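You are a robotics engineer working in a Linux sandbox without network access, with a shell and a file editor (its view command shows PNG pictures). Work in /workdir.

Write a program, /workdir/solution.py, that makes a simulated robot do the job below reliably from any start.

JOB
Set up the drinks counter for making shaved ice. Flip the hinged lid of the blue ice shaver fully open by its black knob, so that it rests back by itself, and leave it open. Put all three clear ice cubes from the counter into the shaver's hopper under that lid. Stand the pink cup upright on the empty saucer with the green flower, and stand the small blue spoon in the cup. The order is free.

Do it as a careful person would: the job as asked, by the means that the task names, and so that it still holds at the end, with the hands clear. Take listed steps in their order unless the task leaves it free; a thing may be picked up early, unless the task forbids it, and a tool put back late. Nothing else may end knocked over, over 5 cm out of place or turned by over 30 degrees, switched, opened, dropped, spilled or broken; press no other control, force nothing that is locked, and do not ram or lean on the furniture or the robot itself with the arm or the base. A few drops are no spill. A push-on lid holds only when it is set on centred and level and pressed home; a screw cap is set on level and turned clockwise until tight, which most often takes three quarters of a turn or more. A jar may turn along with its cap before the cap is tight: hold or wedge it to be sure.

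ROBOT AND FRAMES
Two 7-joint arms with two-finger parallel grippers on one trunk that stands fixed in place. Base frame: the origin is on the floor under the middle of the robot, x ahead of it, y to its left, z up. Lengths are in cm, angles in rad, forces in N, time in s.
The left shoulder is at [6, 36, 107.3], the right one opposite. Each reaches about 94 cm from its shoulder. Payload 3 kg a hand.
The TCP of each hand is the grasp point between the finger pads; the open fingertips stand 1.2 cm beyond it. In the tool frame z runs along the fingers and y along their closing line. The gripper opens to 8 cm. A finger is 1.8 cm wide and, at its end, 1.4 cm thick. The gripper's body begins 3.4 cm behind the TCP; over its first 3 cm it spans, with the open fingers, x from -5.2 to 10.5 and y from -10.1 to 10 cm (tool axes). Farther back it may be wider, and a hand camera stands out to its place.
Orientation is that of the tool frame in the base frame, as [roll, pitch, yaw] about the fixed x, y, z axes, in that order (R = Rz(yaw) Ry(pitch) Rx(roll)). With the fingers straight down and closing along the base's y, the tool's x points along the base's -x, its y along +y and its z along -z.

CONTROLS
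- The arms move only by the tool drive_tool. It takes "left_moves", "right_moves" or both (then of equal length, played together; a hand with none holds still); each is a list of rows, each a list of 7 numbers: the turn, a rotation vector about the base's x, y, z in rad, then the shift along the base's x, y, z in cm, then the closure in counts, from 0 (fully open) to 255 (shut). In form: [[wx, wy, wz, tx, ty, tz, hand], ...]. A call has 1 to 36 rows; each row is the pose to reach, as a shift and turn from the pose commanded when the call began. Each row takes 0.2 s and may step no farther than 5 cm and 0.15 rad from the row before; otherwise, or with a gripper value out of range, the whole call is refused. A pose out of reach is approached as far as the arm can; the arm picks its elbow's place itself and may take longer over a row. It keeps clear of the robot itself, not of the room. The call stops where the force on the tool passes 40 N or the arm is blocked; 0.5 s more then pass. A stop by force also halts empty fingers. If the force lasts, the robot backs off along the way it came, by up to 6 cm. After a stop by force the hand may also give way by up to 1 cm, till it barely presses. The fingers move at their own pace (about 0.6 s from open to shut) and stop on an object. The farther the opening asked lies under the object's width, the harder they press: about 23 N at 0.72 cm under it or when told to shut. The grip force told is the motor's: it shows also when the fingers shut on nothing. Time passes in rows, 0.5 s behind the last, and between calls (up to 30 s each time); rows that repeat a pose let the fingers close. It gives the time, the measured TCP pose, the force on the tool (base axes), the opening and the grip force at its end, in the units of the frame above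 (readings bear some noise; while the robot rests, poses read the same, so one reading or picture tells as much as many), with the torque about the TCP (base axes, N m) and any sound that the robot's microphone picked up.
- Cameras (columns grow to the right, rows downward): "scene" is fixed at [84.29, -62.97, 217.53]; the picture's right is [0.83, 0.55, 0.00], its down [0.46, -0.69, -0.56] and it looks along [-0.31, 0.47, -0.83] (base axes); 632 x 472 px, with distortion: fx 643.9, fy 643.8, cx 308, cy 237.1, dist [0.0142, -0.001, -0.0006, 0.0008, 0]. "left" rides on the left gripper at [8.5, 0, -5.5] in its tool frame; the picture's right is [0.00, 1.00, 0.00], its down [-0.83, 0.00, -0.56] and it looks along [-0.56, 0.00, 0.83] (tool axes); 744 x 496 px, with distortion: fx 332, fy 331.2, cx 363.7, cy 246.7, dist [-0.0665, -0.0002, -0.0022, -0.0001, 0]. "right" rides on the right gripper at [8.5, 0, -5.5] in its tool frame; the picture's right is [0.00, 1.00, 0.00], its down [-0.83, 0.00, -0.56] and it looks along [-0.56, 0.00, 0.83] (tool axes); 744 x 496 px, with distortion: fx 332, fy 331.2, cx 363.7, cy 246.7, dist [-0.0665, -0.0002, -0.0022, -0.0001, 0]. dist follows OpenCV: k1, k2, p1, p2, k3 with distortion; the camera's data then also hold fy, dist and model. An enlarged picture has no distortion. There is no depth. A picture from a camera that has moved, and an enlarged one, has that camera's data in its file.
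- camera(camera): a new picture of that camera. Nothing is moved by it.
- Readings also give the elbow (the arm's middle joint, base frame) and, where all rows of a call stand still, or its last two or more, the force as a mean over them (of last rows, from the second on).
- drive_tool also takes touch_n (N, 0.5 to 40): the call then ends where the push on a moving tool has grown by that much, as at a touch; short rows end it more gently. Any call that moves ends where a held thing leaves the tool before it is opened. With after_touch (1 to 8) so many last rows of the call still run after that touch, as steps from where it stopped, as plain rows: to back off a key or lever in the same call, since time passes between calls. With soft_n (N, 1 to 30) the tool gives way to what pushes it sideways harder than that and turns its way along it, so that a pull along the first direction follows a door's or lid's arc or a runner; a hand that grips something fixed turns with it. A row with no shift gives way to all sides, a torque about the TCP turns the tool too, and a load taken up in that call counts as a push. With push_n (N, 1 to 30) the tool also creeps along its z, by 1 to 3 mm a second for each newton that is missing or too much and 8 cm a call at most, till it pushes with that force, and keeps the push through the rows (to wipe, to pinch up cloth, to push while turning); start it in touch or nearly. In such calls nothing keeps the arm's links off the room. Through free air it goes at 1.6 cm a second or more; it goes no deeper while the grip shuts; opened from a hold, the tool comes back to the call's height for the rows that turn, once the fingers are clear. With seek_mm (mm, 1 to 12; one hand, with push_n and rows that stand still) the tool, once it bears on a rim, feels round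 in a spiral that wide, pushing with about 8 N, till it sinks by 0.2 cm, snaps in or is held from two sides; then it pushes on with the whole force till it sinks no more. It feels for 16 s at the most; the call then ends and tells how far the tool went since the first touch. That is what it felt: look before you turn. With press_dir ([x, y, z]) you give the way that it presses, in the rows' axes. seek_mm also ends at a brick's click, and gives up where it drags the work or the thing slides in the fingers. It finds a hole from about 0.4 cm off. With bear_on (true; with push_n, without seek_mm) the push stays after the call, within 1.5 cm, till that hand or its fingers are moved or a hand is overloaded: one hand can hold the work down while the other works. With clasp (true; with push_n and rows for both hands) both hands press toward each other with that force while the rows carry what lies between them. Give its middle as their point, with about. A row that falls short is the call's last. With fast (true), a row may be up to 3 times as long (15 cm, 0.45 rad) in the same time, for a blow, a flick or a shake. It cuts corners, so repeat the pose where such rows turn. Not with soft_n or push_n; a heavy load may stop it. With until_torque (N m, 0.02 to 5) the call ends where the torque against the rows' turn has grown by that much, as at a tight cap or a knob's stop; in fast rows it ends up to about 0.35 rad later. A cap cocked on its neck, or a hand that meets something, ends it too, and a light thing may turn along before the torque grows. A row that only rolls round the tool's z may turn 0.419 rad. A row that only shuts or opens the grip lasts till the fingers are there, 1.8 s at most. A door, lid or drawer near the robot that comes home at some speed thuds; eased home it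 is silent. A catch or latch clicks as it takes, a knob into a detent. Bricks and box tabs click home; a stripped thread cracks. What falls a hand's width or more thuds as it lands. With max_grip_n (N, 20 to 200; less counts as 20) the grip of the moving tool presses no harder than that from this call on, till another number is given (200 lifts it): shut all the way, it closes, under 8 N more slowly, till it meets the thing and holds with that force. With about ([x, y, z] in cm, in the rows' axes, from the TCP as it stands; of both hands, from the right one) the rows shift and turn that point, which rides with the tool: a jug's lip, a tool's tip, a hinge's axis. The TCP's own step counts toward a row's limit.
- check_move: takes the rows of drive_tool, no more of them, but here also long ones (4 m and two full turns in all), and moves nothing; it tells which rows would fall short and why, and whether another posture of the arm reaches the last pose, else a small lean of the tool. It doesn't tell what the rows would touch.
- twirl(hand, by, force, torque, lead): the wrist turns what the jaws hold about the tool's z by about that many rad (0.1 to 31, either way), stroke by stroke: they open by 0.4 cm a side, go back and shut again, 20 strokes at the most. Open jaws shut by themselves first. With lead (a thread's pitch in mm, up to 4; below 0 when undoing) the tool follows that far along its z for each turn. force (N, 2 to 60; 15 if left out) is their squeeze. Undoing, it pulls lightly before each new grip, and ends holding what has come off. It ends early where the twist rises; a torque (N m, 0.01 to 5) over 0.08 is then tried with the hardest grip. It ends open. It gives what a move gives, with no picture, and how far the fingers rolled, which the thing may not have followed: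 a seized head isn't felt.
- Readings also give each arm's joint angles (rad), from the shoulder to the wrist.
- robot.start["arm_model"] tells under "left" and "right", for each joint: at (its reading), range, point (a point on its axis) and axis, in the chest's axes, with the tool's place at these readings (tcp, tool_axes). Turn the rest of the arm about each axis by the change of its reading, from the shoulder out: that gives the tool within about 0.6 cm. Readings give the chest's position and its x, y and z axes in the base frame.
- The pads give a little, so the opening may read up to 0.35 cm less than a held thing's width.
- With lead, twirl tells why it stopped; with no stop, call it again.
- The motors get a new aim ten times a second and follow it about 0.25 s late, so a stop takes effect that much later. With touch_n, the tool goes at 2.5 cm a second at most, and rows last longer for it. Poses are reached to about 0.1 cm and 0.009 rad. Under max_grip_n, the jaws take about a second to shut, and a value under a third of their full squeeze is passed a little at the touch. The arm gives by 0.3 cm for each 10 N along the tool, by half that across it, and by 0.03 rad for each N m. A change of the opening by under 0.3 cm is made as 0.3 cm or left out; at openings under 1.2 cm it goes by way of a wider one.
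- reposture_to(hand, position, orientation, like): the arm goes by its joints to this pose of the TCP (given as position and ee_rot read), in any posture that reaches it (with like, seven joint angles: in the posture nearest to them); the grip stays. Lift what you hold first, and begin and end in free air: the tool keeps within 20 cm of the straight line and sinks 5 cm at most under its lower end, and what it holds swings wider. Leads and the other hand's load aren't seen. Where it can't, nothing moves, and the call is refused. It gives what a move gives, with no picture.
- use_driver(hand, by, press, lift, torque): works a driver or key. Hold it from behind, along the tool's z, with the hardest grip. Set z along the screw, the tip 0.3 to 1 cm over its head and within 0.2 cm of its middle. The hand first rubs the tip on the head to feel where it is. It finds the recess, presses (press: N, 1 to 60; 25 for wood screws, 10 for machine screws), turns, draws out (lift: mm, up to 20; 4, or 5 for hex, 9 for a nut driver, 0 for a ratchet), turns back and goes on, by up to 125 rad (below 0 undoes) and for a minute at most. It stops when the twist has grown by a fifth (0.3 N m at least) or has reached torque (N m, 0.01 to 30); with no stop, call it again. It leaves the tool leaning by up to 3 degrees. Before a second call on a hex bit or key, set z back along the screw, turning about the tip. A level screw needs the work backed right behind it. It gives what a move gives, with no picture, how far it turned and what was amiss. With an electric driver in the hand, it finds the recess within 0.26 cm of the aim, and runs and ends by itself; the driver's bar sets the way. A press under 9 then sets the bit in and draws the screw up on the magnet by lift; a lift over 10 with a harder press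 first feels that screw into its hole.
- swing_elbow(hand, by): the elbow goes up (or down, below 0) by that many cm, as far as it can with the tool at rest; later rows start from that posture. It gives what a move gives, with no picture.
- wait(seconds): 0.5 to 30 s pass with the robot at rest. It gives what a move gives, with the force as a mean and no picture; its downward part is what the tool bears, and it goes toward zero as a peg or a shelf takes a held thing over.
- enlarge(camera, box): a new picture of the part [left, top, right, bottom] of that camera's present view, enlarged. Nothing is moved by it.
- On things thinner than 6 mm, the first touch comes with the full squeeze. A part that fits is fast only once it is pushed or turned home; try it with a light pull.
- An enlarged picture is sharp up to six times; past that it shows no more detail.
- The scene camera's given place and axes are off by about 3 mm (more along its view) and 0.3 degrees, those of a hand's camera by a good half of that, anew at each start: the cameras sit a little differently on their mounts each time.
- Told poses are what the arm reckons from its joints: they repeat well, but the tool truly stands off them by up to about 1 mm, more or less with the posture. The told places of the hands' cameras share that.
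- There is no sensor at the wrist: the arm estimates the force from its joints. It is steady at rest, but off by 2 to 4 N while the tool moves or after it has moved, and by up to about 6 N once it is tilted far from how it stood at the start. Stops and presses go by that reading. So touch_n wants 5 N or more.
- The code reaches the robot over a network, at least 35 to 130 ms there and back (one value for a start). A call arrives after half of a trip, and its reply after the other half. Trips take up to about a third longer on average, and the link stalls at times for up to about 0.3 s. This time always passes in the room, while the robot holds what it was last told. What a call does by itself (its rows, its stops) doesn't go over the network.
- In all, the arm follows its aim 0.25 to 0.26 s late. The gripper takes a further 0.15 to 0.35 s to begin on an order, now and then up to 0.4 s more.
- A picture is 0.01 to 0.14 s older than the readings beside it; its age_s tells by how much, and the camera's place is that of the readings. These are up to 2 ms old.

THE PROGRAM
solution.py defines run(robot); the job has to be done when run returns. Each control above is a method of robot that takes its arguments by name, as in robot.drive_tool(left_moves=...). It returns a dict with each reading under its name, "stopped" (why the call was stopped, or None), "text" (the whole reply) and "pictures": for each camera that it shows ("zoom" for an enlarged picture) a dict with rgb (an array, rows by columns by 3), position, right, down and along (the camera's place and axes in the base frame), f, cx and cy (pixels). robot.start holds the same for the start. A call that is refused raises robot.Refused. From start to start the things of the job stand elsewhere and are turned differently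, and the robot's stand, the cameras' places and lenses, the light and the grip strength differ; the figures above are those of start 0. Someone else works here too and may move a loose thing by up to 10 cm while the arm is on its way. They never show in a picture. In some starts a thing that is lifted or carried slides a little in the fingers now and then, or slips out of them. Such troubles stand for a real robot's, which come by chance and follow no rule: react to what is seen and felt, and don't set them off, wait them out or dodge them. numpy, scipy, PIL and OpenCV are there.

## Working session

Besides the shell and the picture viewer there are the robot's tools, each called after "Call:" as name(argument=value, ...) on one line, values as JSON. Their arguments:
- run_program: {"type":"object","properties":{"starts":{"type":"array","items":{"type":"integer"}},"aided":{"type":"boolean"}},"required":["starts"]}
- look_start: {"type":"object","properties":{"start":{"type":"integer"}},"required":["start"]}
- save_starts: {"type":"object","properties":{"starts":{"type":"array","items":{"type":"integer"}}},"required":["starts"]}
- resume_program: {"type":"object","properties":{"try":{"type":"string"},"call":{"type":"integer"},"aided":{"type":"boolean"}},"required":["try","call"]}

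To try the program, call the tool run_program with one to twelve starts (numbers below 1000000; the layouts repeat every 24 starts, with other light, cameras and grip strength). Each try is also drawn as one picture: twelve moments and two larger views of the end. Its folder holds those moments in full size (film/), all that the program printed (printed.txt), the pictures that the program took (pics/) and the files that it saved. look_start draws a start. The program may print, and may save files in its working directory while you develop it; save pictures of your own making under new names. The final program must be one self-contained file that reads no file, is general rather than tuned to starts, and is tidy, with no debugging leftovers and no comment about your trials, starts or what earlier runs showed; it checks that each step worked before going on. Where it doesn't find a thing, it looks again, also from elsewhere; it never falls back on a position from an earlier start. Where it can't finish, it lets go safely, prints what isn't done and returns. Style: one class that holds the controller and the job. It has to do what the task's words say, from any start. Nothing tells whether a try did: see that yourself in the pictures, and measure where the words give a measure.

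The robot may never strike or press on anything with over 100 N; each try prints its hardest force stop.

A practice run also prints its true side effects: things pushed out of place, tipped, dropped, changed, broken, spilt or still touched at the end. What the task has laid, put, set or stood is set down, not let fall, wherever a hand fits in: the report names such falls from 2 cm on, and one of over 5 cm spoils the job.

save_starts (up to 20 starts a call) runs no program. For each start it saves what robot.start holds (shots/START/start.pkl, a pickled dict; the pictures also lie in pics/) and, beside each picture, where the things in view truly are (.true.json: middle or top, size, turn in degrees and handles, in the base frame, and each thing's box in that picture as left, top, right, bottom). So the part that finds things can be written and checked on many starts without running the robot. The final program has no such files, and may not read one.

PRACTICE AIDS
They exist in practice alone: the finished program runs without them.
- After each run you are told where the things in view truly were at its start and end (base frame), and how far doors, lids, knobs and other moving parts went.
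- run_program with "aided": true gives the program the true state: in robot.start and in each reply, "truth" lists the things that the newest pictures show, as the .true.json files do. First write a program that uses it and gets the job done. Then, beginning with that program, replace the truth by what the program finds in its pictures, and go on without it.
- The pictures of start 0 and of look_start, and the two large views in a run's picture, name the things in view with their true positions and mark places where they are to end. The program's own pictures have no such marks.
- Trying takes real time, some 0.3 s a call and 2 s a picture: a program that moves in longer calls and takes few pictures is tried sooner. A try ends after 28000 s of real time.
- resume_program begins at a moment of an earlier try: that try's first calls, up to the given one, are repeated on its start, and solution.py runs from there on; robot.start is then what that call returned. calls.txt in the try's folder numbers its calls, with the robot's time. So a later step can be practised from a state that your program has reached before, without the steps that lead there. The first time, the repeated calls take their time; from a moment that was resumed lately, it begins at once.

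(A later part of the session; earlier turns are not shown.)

Call:
run_program(starts=[179,180,181,182,183,184,185,186,187,188,189,190])

```text
start 179: the program ran to its end; ended at 284 s after 152 calls; force stops 0; side effects: none; picture: runs/038_start179/film.png
truly, at the start (base frame, cm): ice shaver lid middle [64.8, -13.0, 116.5], turned to -0.0 degrees (shut 0.0, open 110.0); ice cube middle [45.9, -1.8, 91.3], turned -141.0 degrees; ice shaver hopper top [65.0, -13.0, 110.4], turned -90.0 degrees; ice cube middle [50.2, -10.5, 91.3], turned 34.0 degrees; ice cube middle [54.9, 6.8, 91.3], turned 110.0 degrees; sundae cup middle [46.5, -26.8, 93.3], turned 155.0 degrees; talavera saucer middle [47.9, 21.4, 91.0], turned -6.0 degrees; enamel spoon middle [42.3, -15.9, 90.2], turned 6.0 degrees; sundae cup top [46.5, -26.8, 90.4], turned 155.0 degrees; ice shaver crank middle [65.0, -23.5, 114.4], turned to 0.0 degrees (shut 0.0, open 360.0)
truly, at the end (base frame, cm): ice shaver lid middle [72.8, -13.0, 121.9], turned to 109.8 degrees (shut 0.0, open 110.0); ice cube middle [63.3, -12.9, 111.7], turned -156.0 degrees; ice shaver hopper top [65.0, -13.0, 110.4], turned -90.0 degrees; ice cube middle [67.5, -14.3, 111.7], turned -168.0 degrees; ice cube middle [67.3, -13.6, 114.3], turned 78.0 degrees; sundae cup middle [47.7, 21.5, 94.3], turned 158.0 degrees; talavera saucer middle [47.9, 21.4, 91.0], turned -6.0 degrees; enamel spoon middle [46.4, 19.4, 95.9], turned 58.0 degrees; sundae cup top [47.7, 21.5, 91.4], turned 158.0 degrees
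truly, parts that move: ice shaver lid turns from 0 (shut) to 110 (open) degrees: -0 at the start, -0 to 110 on the way, 109.8 at the end; ice shaver crank turns from 0 (shut) to 360 (open) degrees: 0 at the start, 0 to 0 on the way, 0 at the end; rotary grater crank turns from 0 (shut) to 360 (open) degrees: 0 at the start, 0 to 0 on the way, 0 at the end; street window right first slat turns from 0 (shut) to 88 (open) degrees: 0 at the start, 0 to 0 on the way, 0 at the end; street window right second slat turns from 0 (shut) to 88 (open) degrees: 0 at the start, 0 to 0 on the way, 0 at the end; fourth drinks drawer slides from 0 (shut) to 340 (open) mm: 0 at the start, 0 to 0 on the way, 0 at the end; third drinks drawer slides from 0 (shut) to 340 (open) mm: 0 at the start, 0 to 0 on the way, 0 at the end
Done: the lid is fully open.
Done: all ice cubes are in the hopper.
Done: the cup stands on the saucer.
Done: the spoon stands in the cup.

start 180: the program ran to its end; ended at 280 s after 162 calls; force stops 0; side effects: none; picture: runs/038_start180/film.png
truly, at the start (base frame, cm): ice shaver lid middle [69.8, -8.0, 116.5], turned to -0.0 degrees (shut 0.0, open 110.0); ice cube middle [48.0, 9.3, 91.3], turned -67.0 degrees; ice shaver hopper top [70.0, -8.0, 110.4], turned -90.0 degrees; ice cube middle [74.8, 15.7, 91.3], turned 180.0 degrees; ice cube middle [61.1, 13.2, 91.3], turned -48.0 degrees; sundae cup middle [49.0, -25.1, 93.3], turned -138.0 degrees; talavera saucer middle [51.8, 29.7, 91.0], turned 173.0 degrees; enamel spoon middle [46.4, -9.5, 90.2], turned -119.0 degrees; sundae cup top [49.0, -25.1, 90.4], turned -138.0 degrees; ice shaver crank middle [70.0, -18.5, 114.4], turned to 0.0 degrees (shut 0.0, open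 360.0)
truly, at the end (base frame, cm): ice shaver lid middle [77.8, -8.0, 121.9], turned to 110.0 degrees (shut 0.0, open 110.0); ice cube middle [71.9, -9.9, 111.8], turned -119.0 degrees; ice shaver hopper top [70.0, -8.0, 110.4], turned -90.0 degrees; ice cube middle [72.8, -9.4, 114.5], turned 78.0 degrees; ice cube middle [68.4, -7.1, 111.8], turned 156.0 degrees; sundae cup middle [51.5, 30.0, 94.3], turned -133.0 degrees; talavera saucer middle [51.8, 29.7, 91.0], turned 173.0 degrees; enamel spoon middle [49.5, 31.3, 96.0], turned -45.0 degrees; sundae cup top [51.5, 30.0, 91.4], turned -133.0 degrees
truly, parts that move: ice shaver lid turns from 0 (shut) to 110 (open) degrees: -0 at the start, -0 to 110 on the way, 110 at the end; ice shaver crank turns from 0 (shut) to 360 (open) degrees: 0 at the start, 0 to 0 on the way, 0 at the end; rotary grater crank turns from 0 (shut) to 360 (open) degrees: 0 at the start, 0 to 0 on the way, 0 at the end; street window right first slat turns from 0 (shut) to 88 (open) degrees: 0 at the start, 0 to 0 on the way, 0 at the end; fourth drinks drawer slides from 0 (shut) to 340 (open) mm: 0 at the start, 0 to 0 on the way, 0 at the end; third drinks drawer slides from 0 (shut) to 340 (open) mm: 0 at the start, 0 to 0 on the way, 0 at the end
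Done: the lid is fully open.
Done: all ice cubes are in the hopper.
Done: the cup stands on the saucer.
Done: the spoon stands in the cup.

start 181: the program ran to its end; ended at 265 s after 145 calls; force stops 0; side effects: none; picture: runs/038_start181/film.png
truly, at the start (base frame, cm): ice shaver lid middle [54.8, -3.0, 116.5], turned to -0.0 degrees (shut 0.0, open 110.0); ice cube middle [51.8, 18.5, 91.3], turned -13.0 degrees; ice cube middle [31.9, 13.9, 91.3], turned 125.0 degrees; ice cube middle [53.2, 9.4, 91.3], turned -102.0 degrees; sundae cup middle [37.0, -15.0, 93.3], turned 90.0 degrees; talavera saucer middle [35.4, 32.1, 91.0], turned 97.0 degrees; enamel spoon middle [30.4, -1.4, 90.2], turned 60.0 degrees; sundae cup top [37.0, -15.0, 90.4], turned 90.0 degrees; rotary grater crank middle [65.9, 35.0, 110.9], turned to 0.0 degrees (shut 0.0, open 360.0); ice shaver crank middle [55.0, -13.5, 114.4], turned to 0.0 degrees (shut 0.0, open 360.0); rotary grater middle [57.5, 35.0, 102.7], turned -90.0 degrees
truly, at the end (base frame, cm): ice shaver lid middle [62.9, -3.0, 121.9], turned to 109.7 degrees (shut 0.0, open 110.0); ice cube middle [57.7, 0.0, 111.7], turned -120.0 degrees; ice cube middle [58.0, -4.3, 111.7], turned 155.0 degrees; ice cube middle [53.6, -4.4, 111.7], turned 172.0 degrees; sundae cup middle [35.4, 32.0, 94.3], turned 57.0 degrees; talavera saucer middle [35.4, 32.1, 91.0], turned 97.0 degrees; enamel spoon middle [33.7, 30.3, 95.9], turned 47.0 degrees; sundae cup top [35.4, 32.0, 91.4], turned 57.0 degrees; ice shaver crank middle [55.2, -13.6, 114.4], turned to 0.0 degrees (shut 0.0, open 360.0)
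truly, parts that move: ice shaver lid turns from 0 (shut) to 110 (open) degrees: -0 at the start, -0 to 109.7 on the way, 109.7 at the end; rotary grater crank turns from 0 (shut) to 360 (open) degrees: 0 at the start, 0 to 0 on the way, 0 at the end; ice shaver crank turns from 0 (shut) to 360 (open) degrees: 0 at the start, 0 to 0 on the way, 0 at the end; street window right first slat turns from 0 (shut) to 88 (open) degrees: 0 at the start, 0 to 0 on the way, 0 at the end; street window left first slat turns from 0 (shut) to 88 (open) degrees: 0 at the start, 0 to 0 on the way, 0 at the end; street window right second slat turns from 0 (shut) to 88 (open) degrees: 0 at the start, 0 to 0 on the way, 0 at the end; fourth drinks drawer slides from 0 (shut) to 340 (open) mm: 0 at the start, 0 to 0 on the way, 0 at the end; third drinks drawer slides from 0 (shut) to 340 (open) mm: 0 at the start, 0 to 0 on the way, 0 at the end
Done: the lid is fully open.
Done: all ice cubes are in the hopper.
Done: the cup stands on the saucer.
Done: the spoon stands in the cup.

start 182: the program ran to its end; ended at 318 s after 166 calls; force stops 0; side effects: none; picture: runs/038_start182/film.png
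truly, at the start (base frame, cm): ice shaver lid middle [54.8, -3.0, 116.5], turned to -0.0 degrees (shut 0.0, open 110.0); ice cube middle [54.8, 20.5, 91.3], turned -96.0 degrees; ice cube middle [35.4, 19.8, 91.3], turned -49.0 degrees; ice cube middle [64.6, 9.7, 91.3], turned -141.0 degrees; sundae cup middle [51.6, -18.9, 93.3], turned 172.0 degrees; talavera saucer middle [43.5, 35.0, 91.0], turned 112.0 degrees; enamel spoon middle [39.1, 11.3, 90.2], turned -173.0 degrees; sundae cup top [51.6, -18.9, 90.4], turned 172.0 degrees; ice shaver crank middle [55.0, -13.5, 114.4], turned to 0.0 degrees (shut 0.0, open 360.0)
truly, at the end (base frame, cm): ice shaver lid middle [62.8, -3.0, 121.9], turned to 110.0 degrees (shut 0.0, open 110.0); ice cube middle [58.1, -5.2, 111.8], turned 83.0 degrees; ice shaver hopper top [55.0, -3.0, 110.4], turned -90.0 degrees; ice cube middle [52.4, -3.9, 111.8], turned -29.0 degrees; ice cube middle [55.4, -2.9, 111.8], turned -16.0 degrees; sundae cup middle [43.3, 35.0, 94.3], turned 137.0 degrees; talavera saucer middle [43.5, 35.0, 91.0], turned 112.0 degrees; enamel spoon middle [41.0, 35.5, 95.9], turned -13.0 degrees; sundae cup top [43.3, 35.0, 91.4], turned 137.0 degrees; ice shaver crank middle [55.0, -13.5, 114.4], turned to 0.0 degrees (shut 0.0, open 360.0)
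truly, parts that move: ice shaver lid turns from 0 (shut) to 110 (open) degrees: -0 at the start, -0 to 110 on the way, 110 at the end; ice shaver crank turns from 0 (shut) to 360 (open) degrees: 0 at the start, 0 to 0 on the way, 0 at the end; rotary grater crank turns from 0 (shut) to 360 (open) degrees: 0 at the start, 0 to 0 on the way, 0 at the end; fourth drinks drawer slides from 0 (shut) to 340 (open) mm: 0 at the start, 0 to 0 on the way, 0 at the end; third drinks drawer slides from 0 (shut) to 340 (open) mm: 0 at the start, 0 to 0 on the way, 0 at the end
Done: the lid is fully open.
Done: all ice cubes are in the hopper.
Done: the cup stands on the saucer.
Done: the spoon stands in the cup.

start 183: the program ran to its end; ended at 270 s after 151 calls; force stops 0; side effects: ice cube was let fall 2 cm into its place; picture: runs/038_start183/film.png
truly, at the start (base frame, cm): ice shaver lid middle [63.3, -18.0, 116.5], turned to -0.0 degrees (shut 0.0, open 110.0); ice cube middle [26.4, 2.1, 91.3], turned 126.0 degrees; ice cube middle [26.0, 11.3, 91.3], turned 88.0 degrees; ice cube middle [53.8, 4.4, 91.3], turned -140.0 degrees; sundae cup middle [36.9, -9.2, 93.3], turned 172.0 degrees; talavera saucer middle [41.5, 18.1, 91.0], turned 169.0 degrees; enamel spoon middle [39.1, -33.1, 90.2], turned 68.0 degrees; sundae cup top [36.9, -9.2, 90.4], turned 172.0 degrees; ice shaver crank middle [63.5, -28.5, 114.4], turned to -0.0 degrees (shut 0.0, open 360.0)
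truly, at the end (base frame, cm): ice shaver lid middle [71.3, -18.0, 121.9], turned to 110.0 degrees (shut 0.0, open 110.0); ice cube middle [61.7, -17.9, 114.3], turned -178.0 degrees; ice shaver hopper top [63.5, -18.0, 110.4], turned -90.0 degrees; ice cube middle [61.9, -18.7, 111.7], turned 19.0 degrees; ice cube middle [65.3, -18.7, 111.7], turned 176.0 degrees; sundae cup middle [41.4, 17.9, 94.3], turned 169.0 degrees; talavera saucer middle [41.5, 18.1, 91.0], turned 169.0 degrees; enamel spoon middle [42.5, 19.9, 95.9], turned -120.0 degrees; sundae cup top [41.4, 17.9, 91.4], turned 169.0 degrees; ice shaver crank middle [63.5, -28.5, 114.4], turned to 0.0 degrees (shut 0.0, open 360.0)
truly, parts that move: ice shaver lid turns from 0 (shut) to 110 (open) degrees: -0 at the start, -0 to 110 on the way, 110 at the end; ice shaver crank turns from 0 (shut) to 360 (open) degrees: -0 at the start, -0 to -0 on the way, 0 at the end; street window left lever turns from -44 (shut) to 44 (open) degrees: -44 at the start, -44 to -44 on the way, -44 at the end; rotary grater crank turns from 0 (shut) to 360 (open) degrees: 0 at the start, 0 to 0 on the way, 0 at the end; street window left first slat turns from 0 (shut) to 88 (open) degrees: 0 at the start, 0 to 0 on the way, 0 at the end; street window left second slat turns from 0 (shut) to 88 (open) degrees: 0 at the start, 0 to 0 on the way, 0 at the end; street window right first slat turns from 0 (shut) to 88 (open) degrees: 0 at the start, 0 to 0 on the way, 0 at the end; street window right second slat turns from 0 (shut) to 88 (open) degrees: 0 at the start, 0 to 0 on the way, 0 at the end
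Done: the lid is fully open.
Done: all ice cubes are in the hopper.
Done: the cup stands on the saucer.
Done: the spoon stands in the cup.

start 184: the program ran to its end; ended at 272 s after 152 calls; force stops 0; side effects: ice cube was let fall 2 cm into its place; picture: runs/038_start184/film.png
truly, at the start (base frame, cm): ice shaver lid middle [68.0, -3.0, 116.5], turned to -0.0 degrees (shut 0.0, open 110.0); ice cube middle [51.4, 17.1, 91.3], turned 11.0 degrees; ice shaver hopper top [68.2, -3.0, 110.4], turned -90.0 degrees; ice cube middle [71.0, 17.8, 91.3], turned 42.0 degrees; ice cube middle [55.0, -3.8, 91.3], turned -95.0 degrees; sundae cup middle [47.4, -13.7, 93.3], turned -92.0 degrees; talavera saucer middle [40.1, 33.1, 91.0], turned 69.0 degrees; enamel spoon middle [33.0, -4.9, 90.2], turned 0.0 degrees; sundae cup top [47.4, -13.7, 90.4], turned -92.0 degrees
truly, at the end (base frame, cm): ice shaver lid middle [76.0, -3.0, 121.9], turned to 110.0 degrees (shut 0.0, open 110.0); ice cube middle [69.3, -3.2, 111.7], turned -81.0 degrees; ice shaver hopper top [68.2, -3.1, 110.4], turned -90.0 degrees; ice cube middle [65.4, -2.8, 114.5], turned -13.0 degrees; ice cube middle [65.1, -3.2, 111.8], turned -75.0 degrees; sundae cup middle [40.1, 33.1, 94.3], turned -94.0 degrees; talavera saucer middle [40.1, 33.1, 91.0], turned 69.0 degrees; enamel spoon middle [37.8, 32.4, 95.9], turned 16.0 degrees; sundae cup top [40.1, 33.1, 91.4], turned -94.0 degrees
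truly, parts that move: ice shaver lid turns from 0 (shut) to 110 (open) degrees: -0 at the start, -0 to 110 on the way, 110 at the end; ice shaver crank turns from 0 (shut) to 360 (open) degrees: -0 at the start, -0 to -0 on the way, 0 at the end; street window right first slat turns from 0 (shut) to 88 (open) degrees: 0 at the start, 0 to 0 on the way, 0 at the end; rotary grater crank turns from 0 (shut) to 360 (open) degrees: 0 at the start, 0 to 0 on the way, 0 at the end; street window left first slat turns from 0 (shut) to 88 (open) degrees: 0 at the start, 0 to 0 on the way, 0 at the end; street window right second slat turns from 0 (shut) to 88 (open) degrees: 0 at the start, 0 to 0 on the way, 0 at the end; fourth drinks drawer slides from 0 (shut) to 340 (open) mm: 0 at the start, 0 to 0 on the way, 0 at the end; street window left second slat turns from 0 (shut) to 88 (open) degrees: 0 at the start, 0 to 0 on the way, 0 at the end
Done: the lid is fully open.
Done: all ice cubes are in the hopper.
Done: the cup stands on the saucer.
Done: the spoon stands in the cup.

start 185: the program ran to its end; ended at 329 s after 171 calls; force stops 0; side effects: none; picture: runs/038_start185/film.png
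truly, at the start (base frame, cm): ice shaver lid middle [64.8, -8.0, 116.5], turned to -0.0 degrees (shut 0.0, open 110.0); ice cube middle [44.7, 10.1, 91.3], turned -85.0 degrees; ice shaver hopper top [65.0, -8.0, 110.4], turned -90.0 degrees; ice cube middle [46.3, 15.6, 91.3], turned -172.0 degrees; ice cube middle [82.3, 9.6, 91.3], turned 131.0 degrees; sundae cup middle [45.9, -22.2, 93.3], turned 46.0 degrees; talavera saucer middle [53.4, 30.0, 91.0], turned 113.0 degrees; enamel spoon middle [45.7, 2.6, 90.2], turned 151.0 degrees; sundae cup top [45.9, -22.2, 90.4], turned 46.0 degrees; ice shaver crank middle [65.0, -18.5, 114.4], turned to 0.0 degrees (shut 0.0, open 360.0)
truly, at the end (base frame, cm): ice shaver lid middle [72.8, -8.0, 121.9], turned to 109.7 degrees (shut 0.0, open 110.0); ice cube middle [62.1, -9.0, 111.8], turned 96.0 degrees; ice shaver hopper top [65.1, -8.0, 110.4], turned -90.0 degrees; ice cube middle [67.9, -9.2, 111.8], turned -98.0 degrees; ice cube middle [65.2, -7.5, 111.7], turned 150.0 degrees; sundae cup middle [53.4, 30.0, 94.3], turned 75.0 degrees; talavera saucer middle [53.5, 30.0, 91.0], turned 113.0 degrees; enamel spoon middle [51.0, 30.0, 95.9], turned 0.0 degrees; sundae cup top [53.4, 30.0, 91.4], turned 75.0 degrees
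truly, parts that move: ice shaver lid turns from 0 (shut) to 110 (open) degrees: -0 at the start, -0 to 109.8 on the way, 109.7 at the end; ice shaver crank turns from 0 (shut) to 360 (open) degrees: 0 at the start, 0 to 0 on the way, 0 at the end; rotary grater crank turns from 0 (shut) to 360 (open) degrees: 0 at the start, 0 to 0 on the way, 0 at the end; fourth drinks drawer slides from 0 (shut) to 340 (open) mm: 0 at the start, 0 to 0 on the way, 0 at the end; third drinks drawer slides from 0 (shut) to 340 (open) mm: 0 at the start, 0 to 0 on the way, 0 at the end
Done: the lid is fully open.
Done: all ice cubes are in the hopper.
Done: the cup stands on the saucer.
Done: the spoon stands in the cup.

start 186: the program ran to its end; ended at 290 s after 164 calls; force stops 0; side effects: ice cube was let fall 2 cm into its place; picture: runs/038_start186/film.png
truly, at the start (base frame, cm): ice shaver lid middle [69.2, -8.0, 116.5], turned to -0.0 degrees (shut 0.0, open 110.0); ice cube middle [31.2, -2.9, 91.3], turned -8.0 degrees; ice shaver hopper top [69.4, -8.0, 110.4], turned -90.0 degrees; ice cube middle [58.3, 10.6, 91.3], turned 143.0 degrees; ice cube middle [71.9, 11.9, 91.3], turned -166.0 degrees; sundae cup middle [51.8, -24.7, 93.3], turned 81.0 degrees; talavera saucer middle [43.3, 18.9, 91.0], turned 146.0 degrees; enamel spoon middle [43.7, -19.7, 90.2], turned -91.0 degrees; sundae cup top [51.8, -24.7, 90.4], turned 81.0 degrees; ice shaver crank middle [69.4, -18.5, 114.4], turned to -0.0 degrees (shut 0.0, open 360.0)
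truly, at the end (base frame, cm): ice shaver lid middle [77.2, -8.0, 121.9], turned to 110.0 degrees (shut 0.0, open 110.0); ice cube middle [67.4, -8.0, 114.3], turned -90.0 degrees; ice shaver hopper top [69.4, -7.9, 110.4], turned -90.0 degrees; ice cube middle [71.1, -9.1, 111.7], turned 60.0 degrees; ice cube middle [68.5, -7.6, 111.7], turned -40.0 degrees; sundae cup middle [43.1, 19.0, 94.3], turned 73.0 degrees; talavera saucer middle [43.3, 18.9, 91.0], turned 146.0 degrees; enamel spoon middle [41.1, 20.2, 95.9], turned -31.0 degrees; sundae cup top [43.1, 19.0, 91.4], turned 73.0 degrees
truly, parts that move: ice shaver lid turns from 0 (shut) to 110 (open) degrees: -0 at the start, -0 to 110 on the way, 110 at the end; ice shaver crank turns from 0 (shut) to 360 (open) degrees: -0 at the start, -0 to -0 on the way, 0 at the end; street window right first slat turns from 0 (shut) to 88 (open) degrees: 0 at the start, 0 to 0 on the way, 0 at the end; rotary grater crank turns from 0 (shut) to 360 (open) degrees: 0 at the start, 0 to 0 on the way, 0 at the end; street window left first slat turns from 0 (shut) to 88 (open) degrees: 0 at the start, 0 to 0 on the way, 0 at the end; street window left lever turns from -44 (shut) to 44 (open) degrees: -44 at the start, -44 to -44 on the way, -44 at the end; street window right second slat turns from 0 (shut) to 88 (open) degrees: 0 at the start, 0 to 0 on the way, 0 at the end; fourth drinks drawer slides from 0 (shut) to 340 (open) mm: 0 at the start, 0 to 0 on the way, 0 at the end
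Done: the lid is fully open.
Done: all ice cubes are in the hopper.
Done: the cup stands on the saucer.
Done: the spoon stands in the cup.

start 187: the program ran to its end; ended at 281 s after 153 calls; force stops 0; side effects: ice cube was let fall 2 cm into its place; picture: runs/038_start187/film.png
truly, at the start (base frame, cm): ice shaver lid middle [64.8, -13.0, 116.5], turned to -0.0 degrees (shut 0.0, open 110.0); ice cube middle [47.4, -7.8, 91.3], turned 4.0 degrees; ice cube middle [56.6, 1.6, 91.3], turned -90.0 degrees; ice cube middle [42.0, 8.1, 91.3], turned 19.0 degrees; sundae cup middle [42.2, -25.9, 93.3], turned 51.0 degrees; talavera saucer middle [43.8, 25.5, 91.0], turned 85.0 degrees; enamel spoon middle [39.7, -5.6, 90.2], turned 70.0 degrees; sundae cup top [42.2, -25.9, 90.4], turned 51.0 degrees; ice shaver crank middle [65.0, -23.5, 114.4], turned to 0.0 degrees (shut 0.0, open 360.0); rotary grater crank middle [75.9, 25.0, 110.9], turned to 0.0 degrees (shut 0.0, open 360.0); rotary grater middle [67.5, 25.0, 102.7], turned -90.0 degrees; ice shaver middle [65.0, -13.0, 103.0], turned -90.0 degrees
truly, at the end (base frame, cm): ice shaver lid middle [72.8, -13.0, 121.9], turned to 109.4 degrees (shut 0.0, open 110.0); ice cube middle [62.5, -11.8, 111.8], turned -23.0 degrees; ice shaver hopper top [65.1, -13.0, 110.4], turned -90.0 degrees; ice cube middle [68.3, -14.3, 114.1], turned 3.0 degrees; ice cube middle [66.3, -13.4, 111.7], turned 84.0 degrees; sundae cup middle [43.9, 25.5, 94.3], turned 47.0 degrees; talavera saucer middle [43.8, 25.5, 91.0], turned 85.0 degrees; enamel spoon middle [42.5, 23.5, 95.9], turned 58.0 degrees; sundae cup top [43.9, 25.5, 91.4], turned 47.0 degrees
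truly, parts that move: ice shaver lid turns from 0 (shut) to 110 (open) degrees: -0 at the start, -0 to 109.5 on the way, 109.4 at the end; ice shaver crank turns from 0 (shut) to 360 (open) degrees: 0 at the start, 0 to 0 on the way, 0 at the end; rotary grater crank turns from 0 (shut) to 360 (open) degrees: 0 at the start, 0 to 0 on the way, 0 at the end; fourth drinks drawer slides from 0 (shut) to 340 (open) mm: 0 at the start, 0 to 0 on the way, 0 at the end; third drinks drawer slides from 0 (shut) to 340 (open) mm: 0 at the start, 0 to 0 on the way, 0 at the end
Done: the lid is fully open.
Done: all ice cubes are in the hopper.
Done: the cup stands on the saucer.
Done: the spoon stands in the cup.

start 188: the program ran to its end; ended at 280 s after 154 calls; force stops 0; side effects: none; picture: runs/038_start188/film.png
truly, at the start (base frame, cm): ice shaver lid middle [54.8, -13.0, 116.5], turned to -0.0 degrees (shut 0.0, open 110.0); ice cube middle [48.9, -0.9, 91.3], turned -78.0 degrees; ice cube middle [29.0, -6.7, 91.3], turned 168.0 degrees; ice cube middle [38.9, -7.9, 91.3], turned -47.0 degrees; sundae cup middle [40.3, -30.1, 93.3], turned 127.0 degrees; talavera saucer middle [43.5, 25.0, 91.0], turned 112.0 degrees; enamel spoon middle [35.3, -14.9, 90.2], turned 17.0 degrees; sundae cup top [40.3, -30.1, 90.4], turned 127.0 degrees; ice shaver crank middle [55.0, -23.5, 114.4], turned to 0.0 degrees (shut 0.0, open 360.0)
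truly, at the end (base frame, cm): ice shaver lid middle [62.8, -13.0, 121.9], turned to 110.0 degrees (shut 0.0, open 110.0); ice cube middle [56.2, -13.0, 111.7], turned -34.0 degrees; ice shaver hopper top [55.0, -12.9, 110.4], turned -90.0 degrees; ice cube middle [56.0, -13.8, 114.3], turned 155.0 degrees; ice cube middle [52.4, -13.3, 111.8], turned -24.0 degrees; sundae cup middle [43.2, 24.9, 94.3], turned 98.0 degrees; talavera saucer middle [43.5, 25.0, 91.0], turned 112.0 degrees; enamel spoon middle [40.8, 25.2, 95.9], turned -2.0 degrees; sundae cup top [43.2, 24.9, 91.4], turned 98.0 degrees; ice shaver crank middle [55.0, -23.4, 114.4], turned to 0.0 degrees (shut 0.0, open 360.0)
truly, parts that move: ice shaver lid turns from 0 (shut) to 110 (open) degrees: -0 at the start, -0 to 110 on the way, 110 at the end; ice shaver crank turns from 0 (shut) to 360 (open) degrees: 0 at the start, 0 to 0 on the way, 0 at the end; rotary grater crank turns from 0 (shut) to 360 (open) degrees: 0 at the start, 0 to 0 on the way, 0 at the end; street window left first slat turns from 0 (shut) to 88 (open) degrees: 0 at the start, 0 to 0 on the way, 0 at the end; street window right first slat turns from 0 (shut) to 88 (open) degrees: 0 at the start, 0 to 0 on the way, 0 at the end; fourth drinks drawer slides from 0 (shut) to 340 (open) mm: 0 at the start, 0 to 0 on the way, 0 at the end; third drinks drawer slides from 0 (shut) to 340 (open) mm: 0 at the start, 0 to 0 on the way, 0 at the end
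Done: the lid is fully open.
Done: all ice cubes are in the hopper.
Done: the cup stands on the saucer.
Done: the spoon stands in the cup.

start 189: the program ran to its end; ended at 279 s after 157 calls; force stops 0; side effects: none; picture: runs/038_start189/film.png
truly, at the start (base frame, cm): ice shaver lid middle [78.6, -13.0, 116.5], turned to -0.0 degrees (shut 0.0, open 110.0); ice cube middle [53.5, 3.2, 91.3], turned 131.0 degrees; ice shaver hopper top [78.8, -13.0, 110.4], turned -90.0 degrees; ice cube middle [70.5, -0.3, 91.3], turned 57.0 degrees; ice cube middle [70.5, 11.9, 91.3], turned -113.0 degrees; sundae cup middle [54.7, -27.5, 93.3], turned -2.0 degrees; talavera saucer middle [55.6, 19.7, 91.0], turned 71.0 degrees; enamel spoon middle [57.3, -11.8, 90.2], turned -89.0 degrees; sundae cup top [54.7, -27.5, 90.4], turned -2.0 degrees
truly, at the end (base frame, cm): ice shaver lid middle [86.6, -13.0, 121.9], turned to 110.0 degrees (shut 0.0, open 110.0); ice cube middle [77.2, -12.9, 111.7], turned -116.0 degrees; ice shaver hopper top [78.8, -13.0, 110.4], turned -90.0 degrees; ice cube middle [81.0, -10.3, 111.8], turned 0.0 degrees; ice cube middle [81.3, -13.8, 111.8], turned 78.0 degrees; sundae cup middle [55.7, 19.7, 94.3], turned 3.0 degrees; talavera saucer middle [55.6, 19.7, 91.0], turned 71.0 degrees; enamel spoon middle [55.0, 22.0, 95.9], turned -74.0 degrees; sundae cup top [55.7, 19.7, 91.4], turned 3.0 degrees
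truly, parts that move: ice shaver lid turns from 0 (shut) to 110 (open) degrees: -0 at the start, -0 to 110 on the way, 110 at the end; ice shaver crank turns from 0 (shut) to 360 (open) degrees: -0 at the start, -0 to -0 on the way, 0 at the end; rotary grater crank turns from 0 (shut) to 360 (open) degrees: 0 at the start, 0 to 0 on the way, 0 at the end; street window right first slat turns from 0 (shut) to 88 (open) degrees: 0 at the start, 0 to 0 on the way, 0 at the end; street window left lever turns from -44 (shut) to 44 (open) degrees: -44 at the start, -44 to -44 on the way, -44 at the end; street window left first slat turns from 0 (shut) to 88 (open) degrees: 0 at the start, 0 to 0 on the way, 0 at the end; street window right second slat turns from 0 (shut) to 88 (open) degrees: 0 at the start, 0 to 0 on the way, 0 at the end; fourth drinks drawer slides from 0 (shut) to 340 (open) mm: 0 at the start, 0 to 0 on the way, 0 at the end
Done: the lid is fully open.
Done: all ice cubes are in the hopper.
Done: the cup stands on the saucer.
Done: the spoon stands in the cup.

start 190: the program ran to its end; ended at 295 s after 157 calls; force stops 0; side effects: none; picture: runs/038_start190/film.png
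truly, at the start (base frame, cm): ice shaver lid middle [77.8, -13.0, 116.5], turned to -0.0 degrees (shut 0.0, open 110.0); ice cube middle [52.6, 3.3, 91.3], turned -116.0 degrees; ice shaver hopper top [78.0, -13.0, 110.4], turned -90.0 degrees; ice cube middle [81.0, 13.9, 91.3], turned 116.0 degrees; ice cube middle [52.2, 11.4, 91.3], turned 117.0 degrees; sundae cup middle [45.6, -15.7, 93.3], turned -101.0 degrees; talavera saucer middle [66.4, 25.0, 91.0], turned 112.0 degrees; enamel spoon middle [63.5, -15.9, 90.2], turned -75.0 degrees; sundae cup top [45.6, -15.7, 90.4], turned -101.0 degrees; ice shaver crank middle [78.0, -23.5, 114.4], turned to -0.0 degrees (shut 0.0, open 360.0)
truly, at the end (base frame, cm): ice shaver lid middle [85.8, -13.0, 121.9], turned to 110.0 degrees (shut 0.0, open 110.0); ice cube middle [80.6, -15.2, 111.7], turned -173.0 degrees; ice shaver hopper top [78.0, -13.0, 110.4], turned -90.0 degrees; ice cube middle [81.6, -12.0, 111.8], turned 99.0 degrees; ice cube middle [76.1, -12.8, 111.7], turned 63.0 degrees; sundae cup middle [66.3, 25.1, 94.3], turned -65.0 degrees; talavera saucer middle [66.4, 25.0, 91.0], turned 112.0 degrees; enamel spoon middle [64.0, 25.0, 95.9], turned 3.0 degrees; sundae cup top [66.3, 25.1, 91.4], turned -65.0 degrees
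truly, parts that move: ice shaver lid turns from 0 (shut) to 110 (open) degrees: -0 at the start, -0 to 110 on the way, 110 at the end; ice shaver crank turns from 0 (shut) to 360 (open) degrees: -0 at the start, -0 to -0 on the way, -0 at the end; rotary grater crank turns from 0 (shut) to 360 (open) degrees: 0 at the start, 0 to 0 on the way, 0 at the end; street window right first slat turns from 0 (shut) to 88 (open) degrees: 0 at the start, 0 to 0 on the way, 0 at the end; street window left first slat turns from 0 (shut) to 88 (open) degrees: 0 at the start, 0 to 0 on the way, 0 at the end; street window right second slat turns from 0 (shut) to 88 (open) degrees: 0 at the start, 0 to 0 on the way, 0 at the end; fourth drinks drawer slides from 0 (shut) to 340 (open) mm: 0 at the start, 0 to 0 on the way, 0 at the end; third drinks drawer slides from 0 (shut) to 340 (open) mm: 0 at the start, 0 to 0 on the way, 0 at the end
Done: the lid is fully open.
Done: all ice cubes are in the hopper.
Done: the cup stands on the saucer.
Done: the spoon stands in the cup.
```

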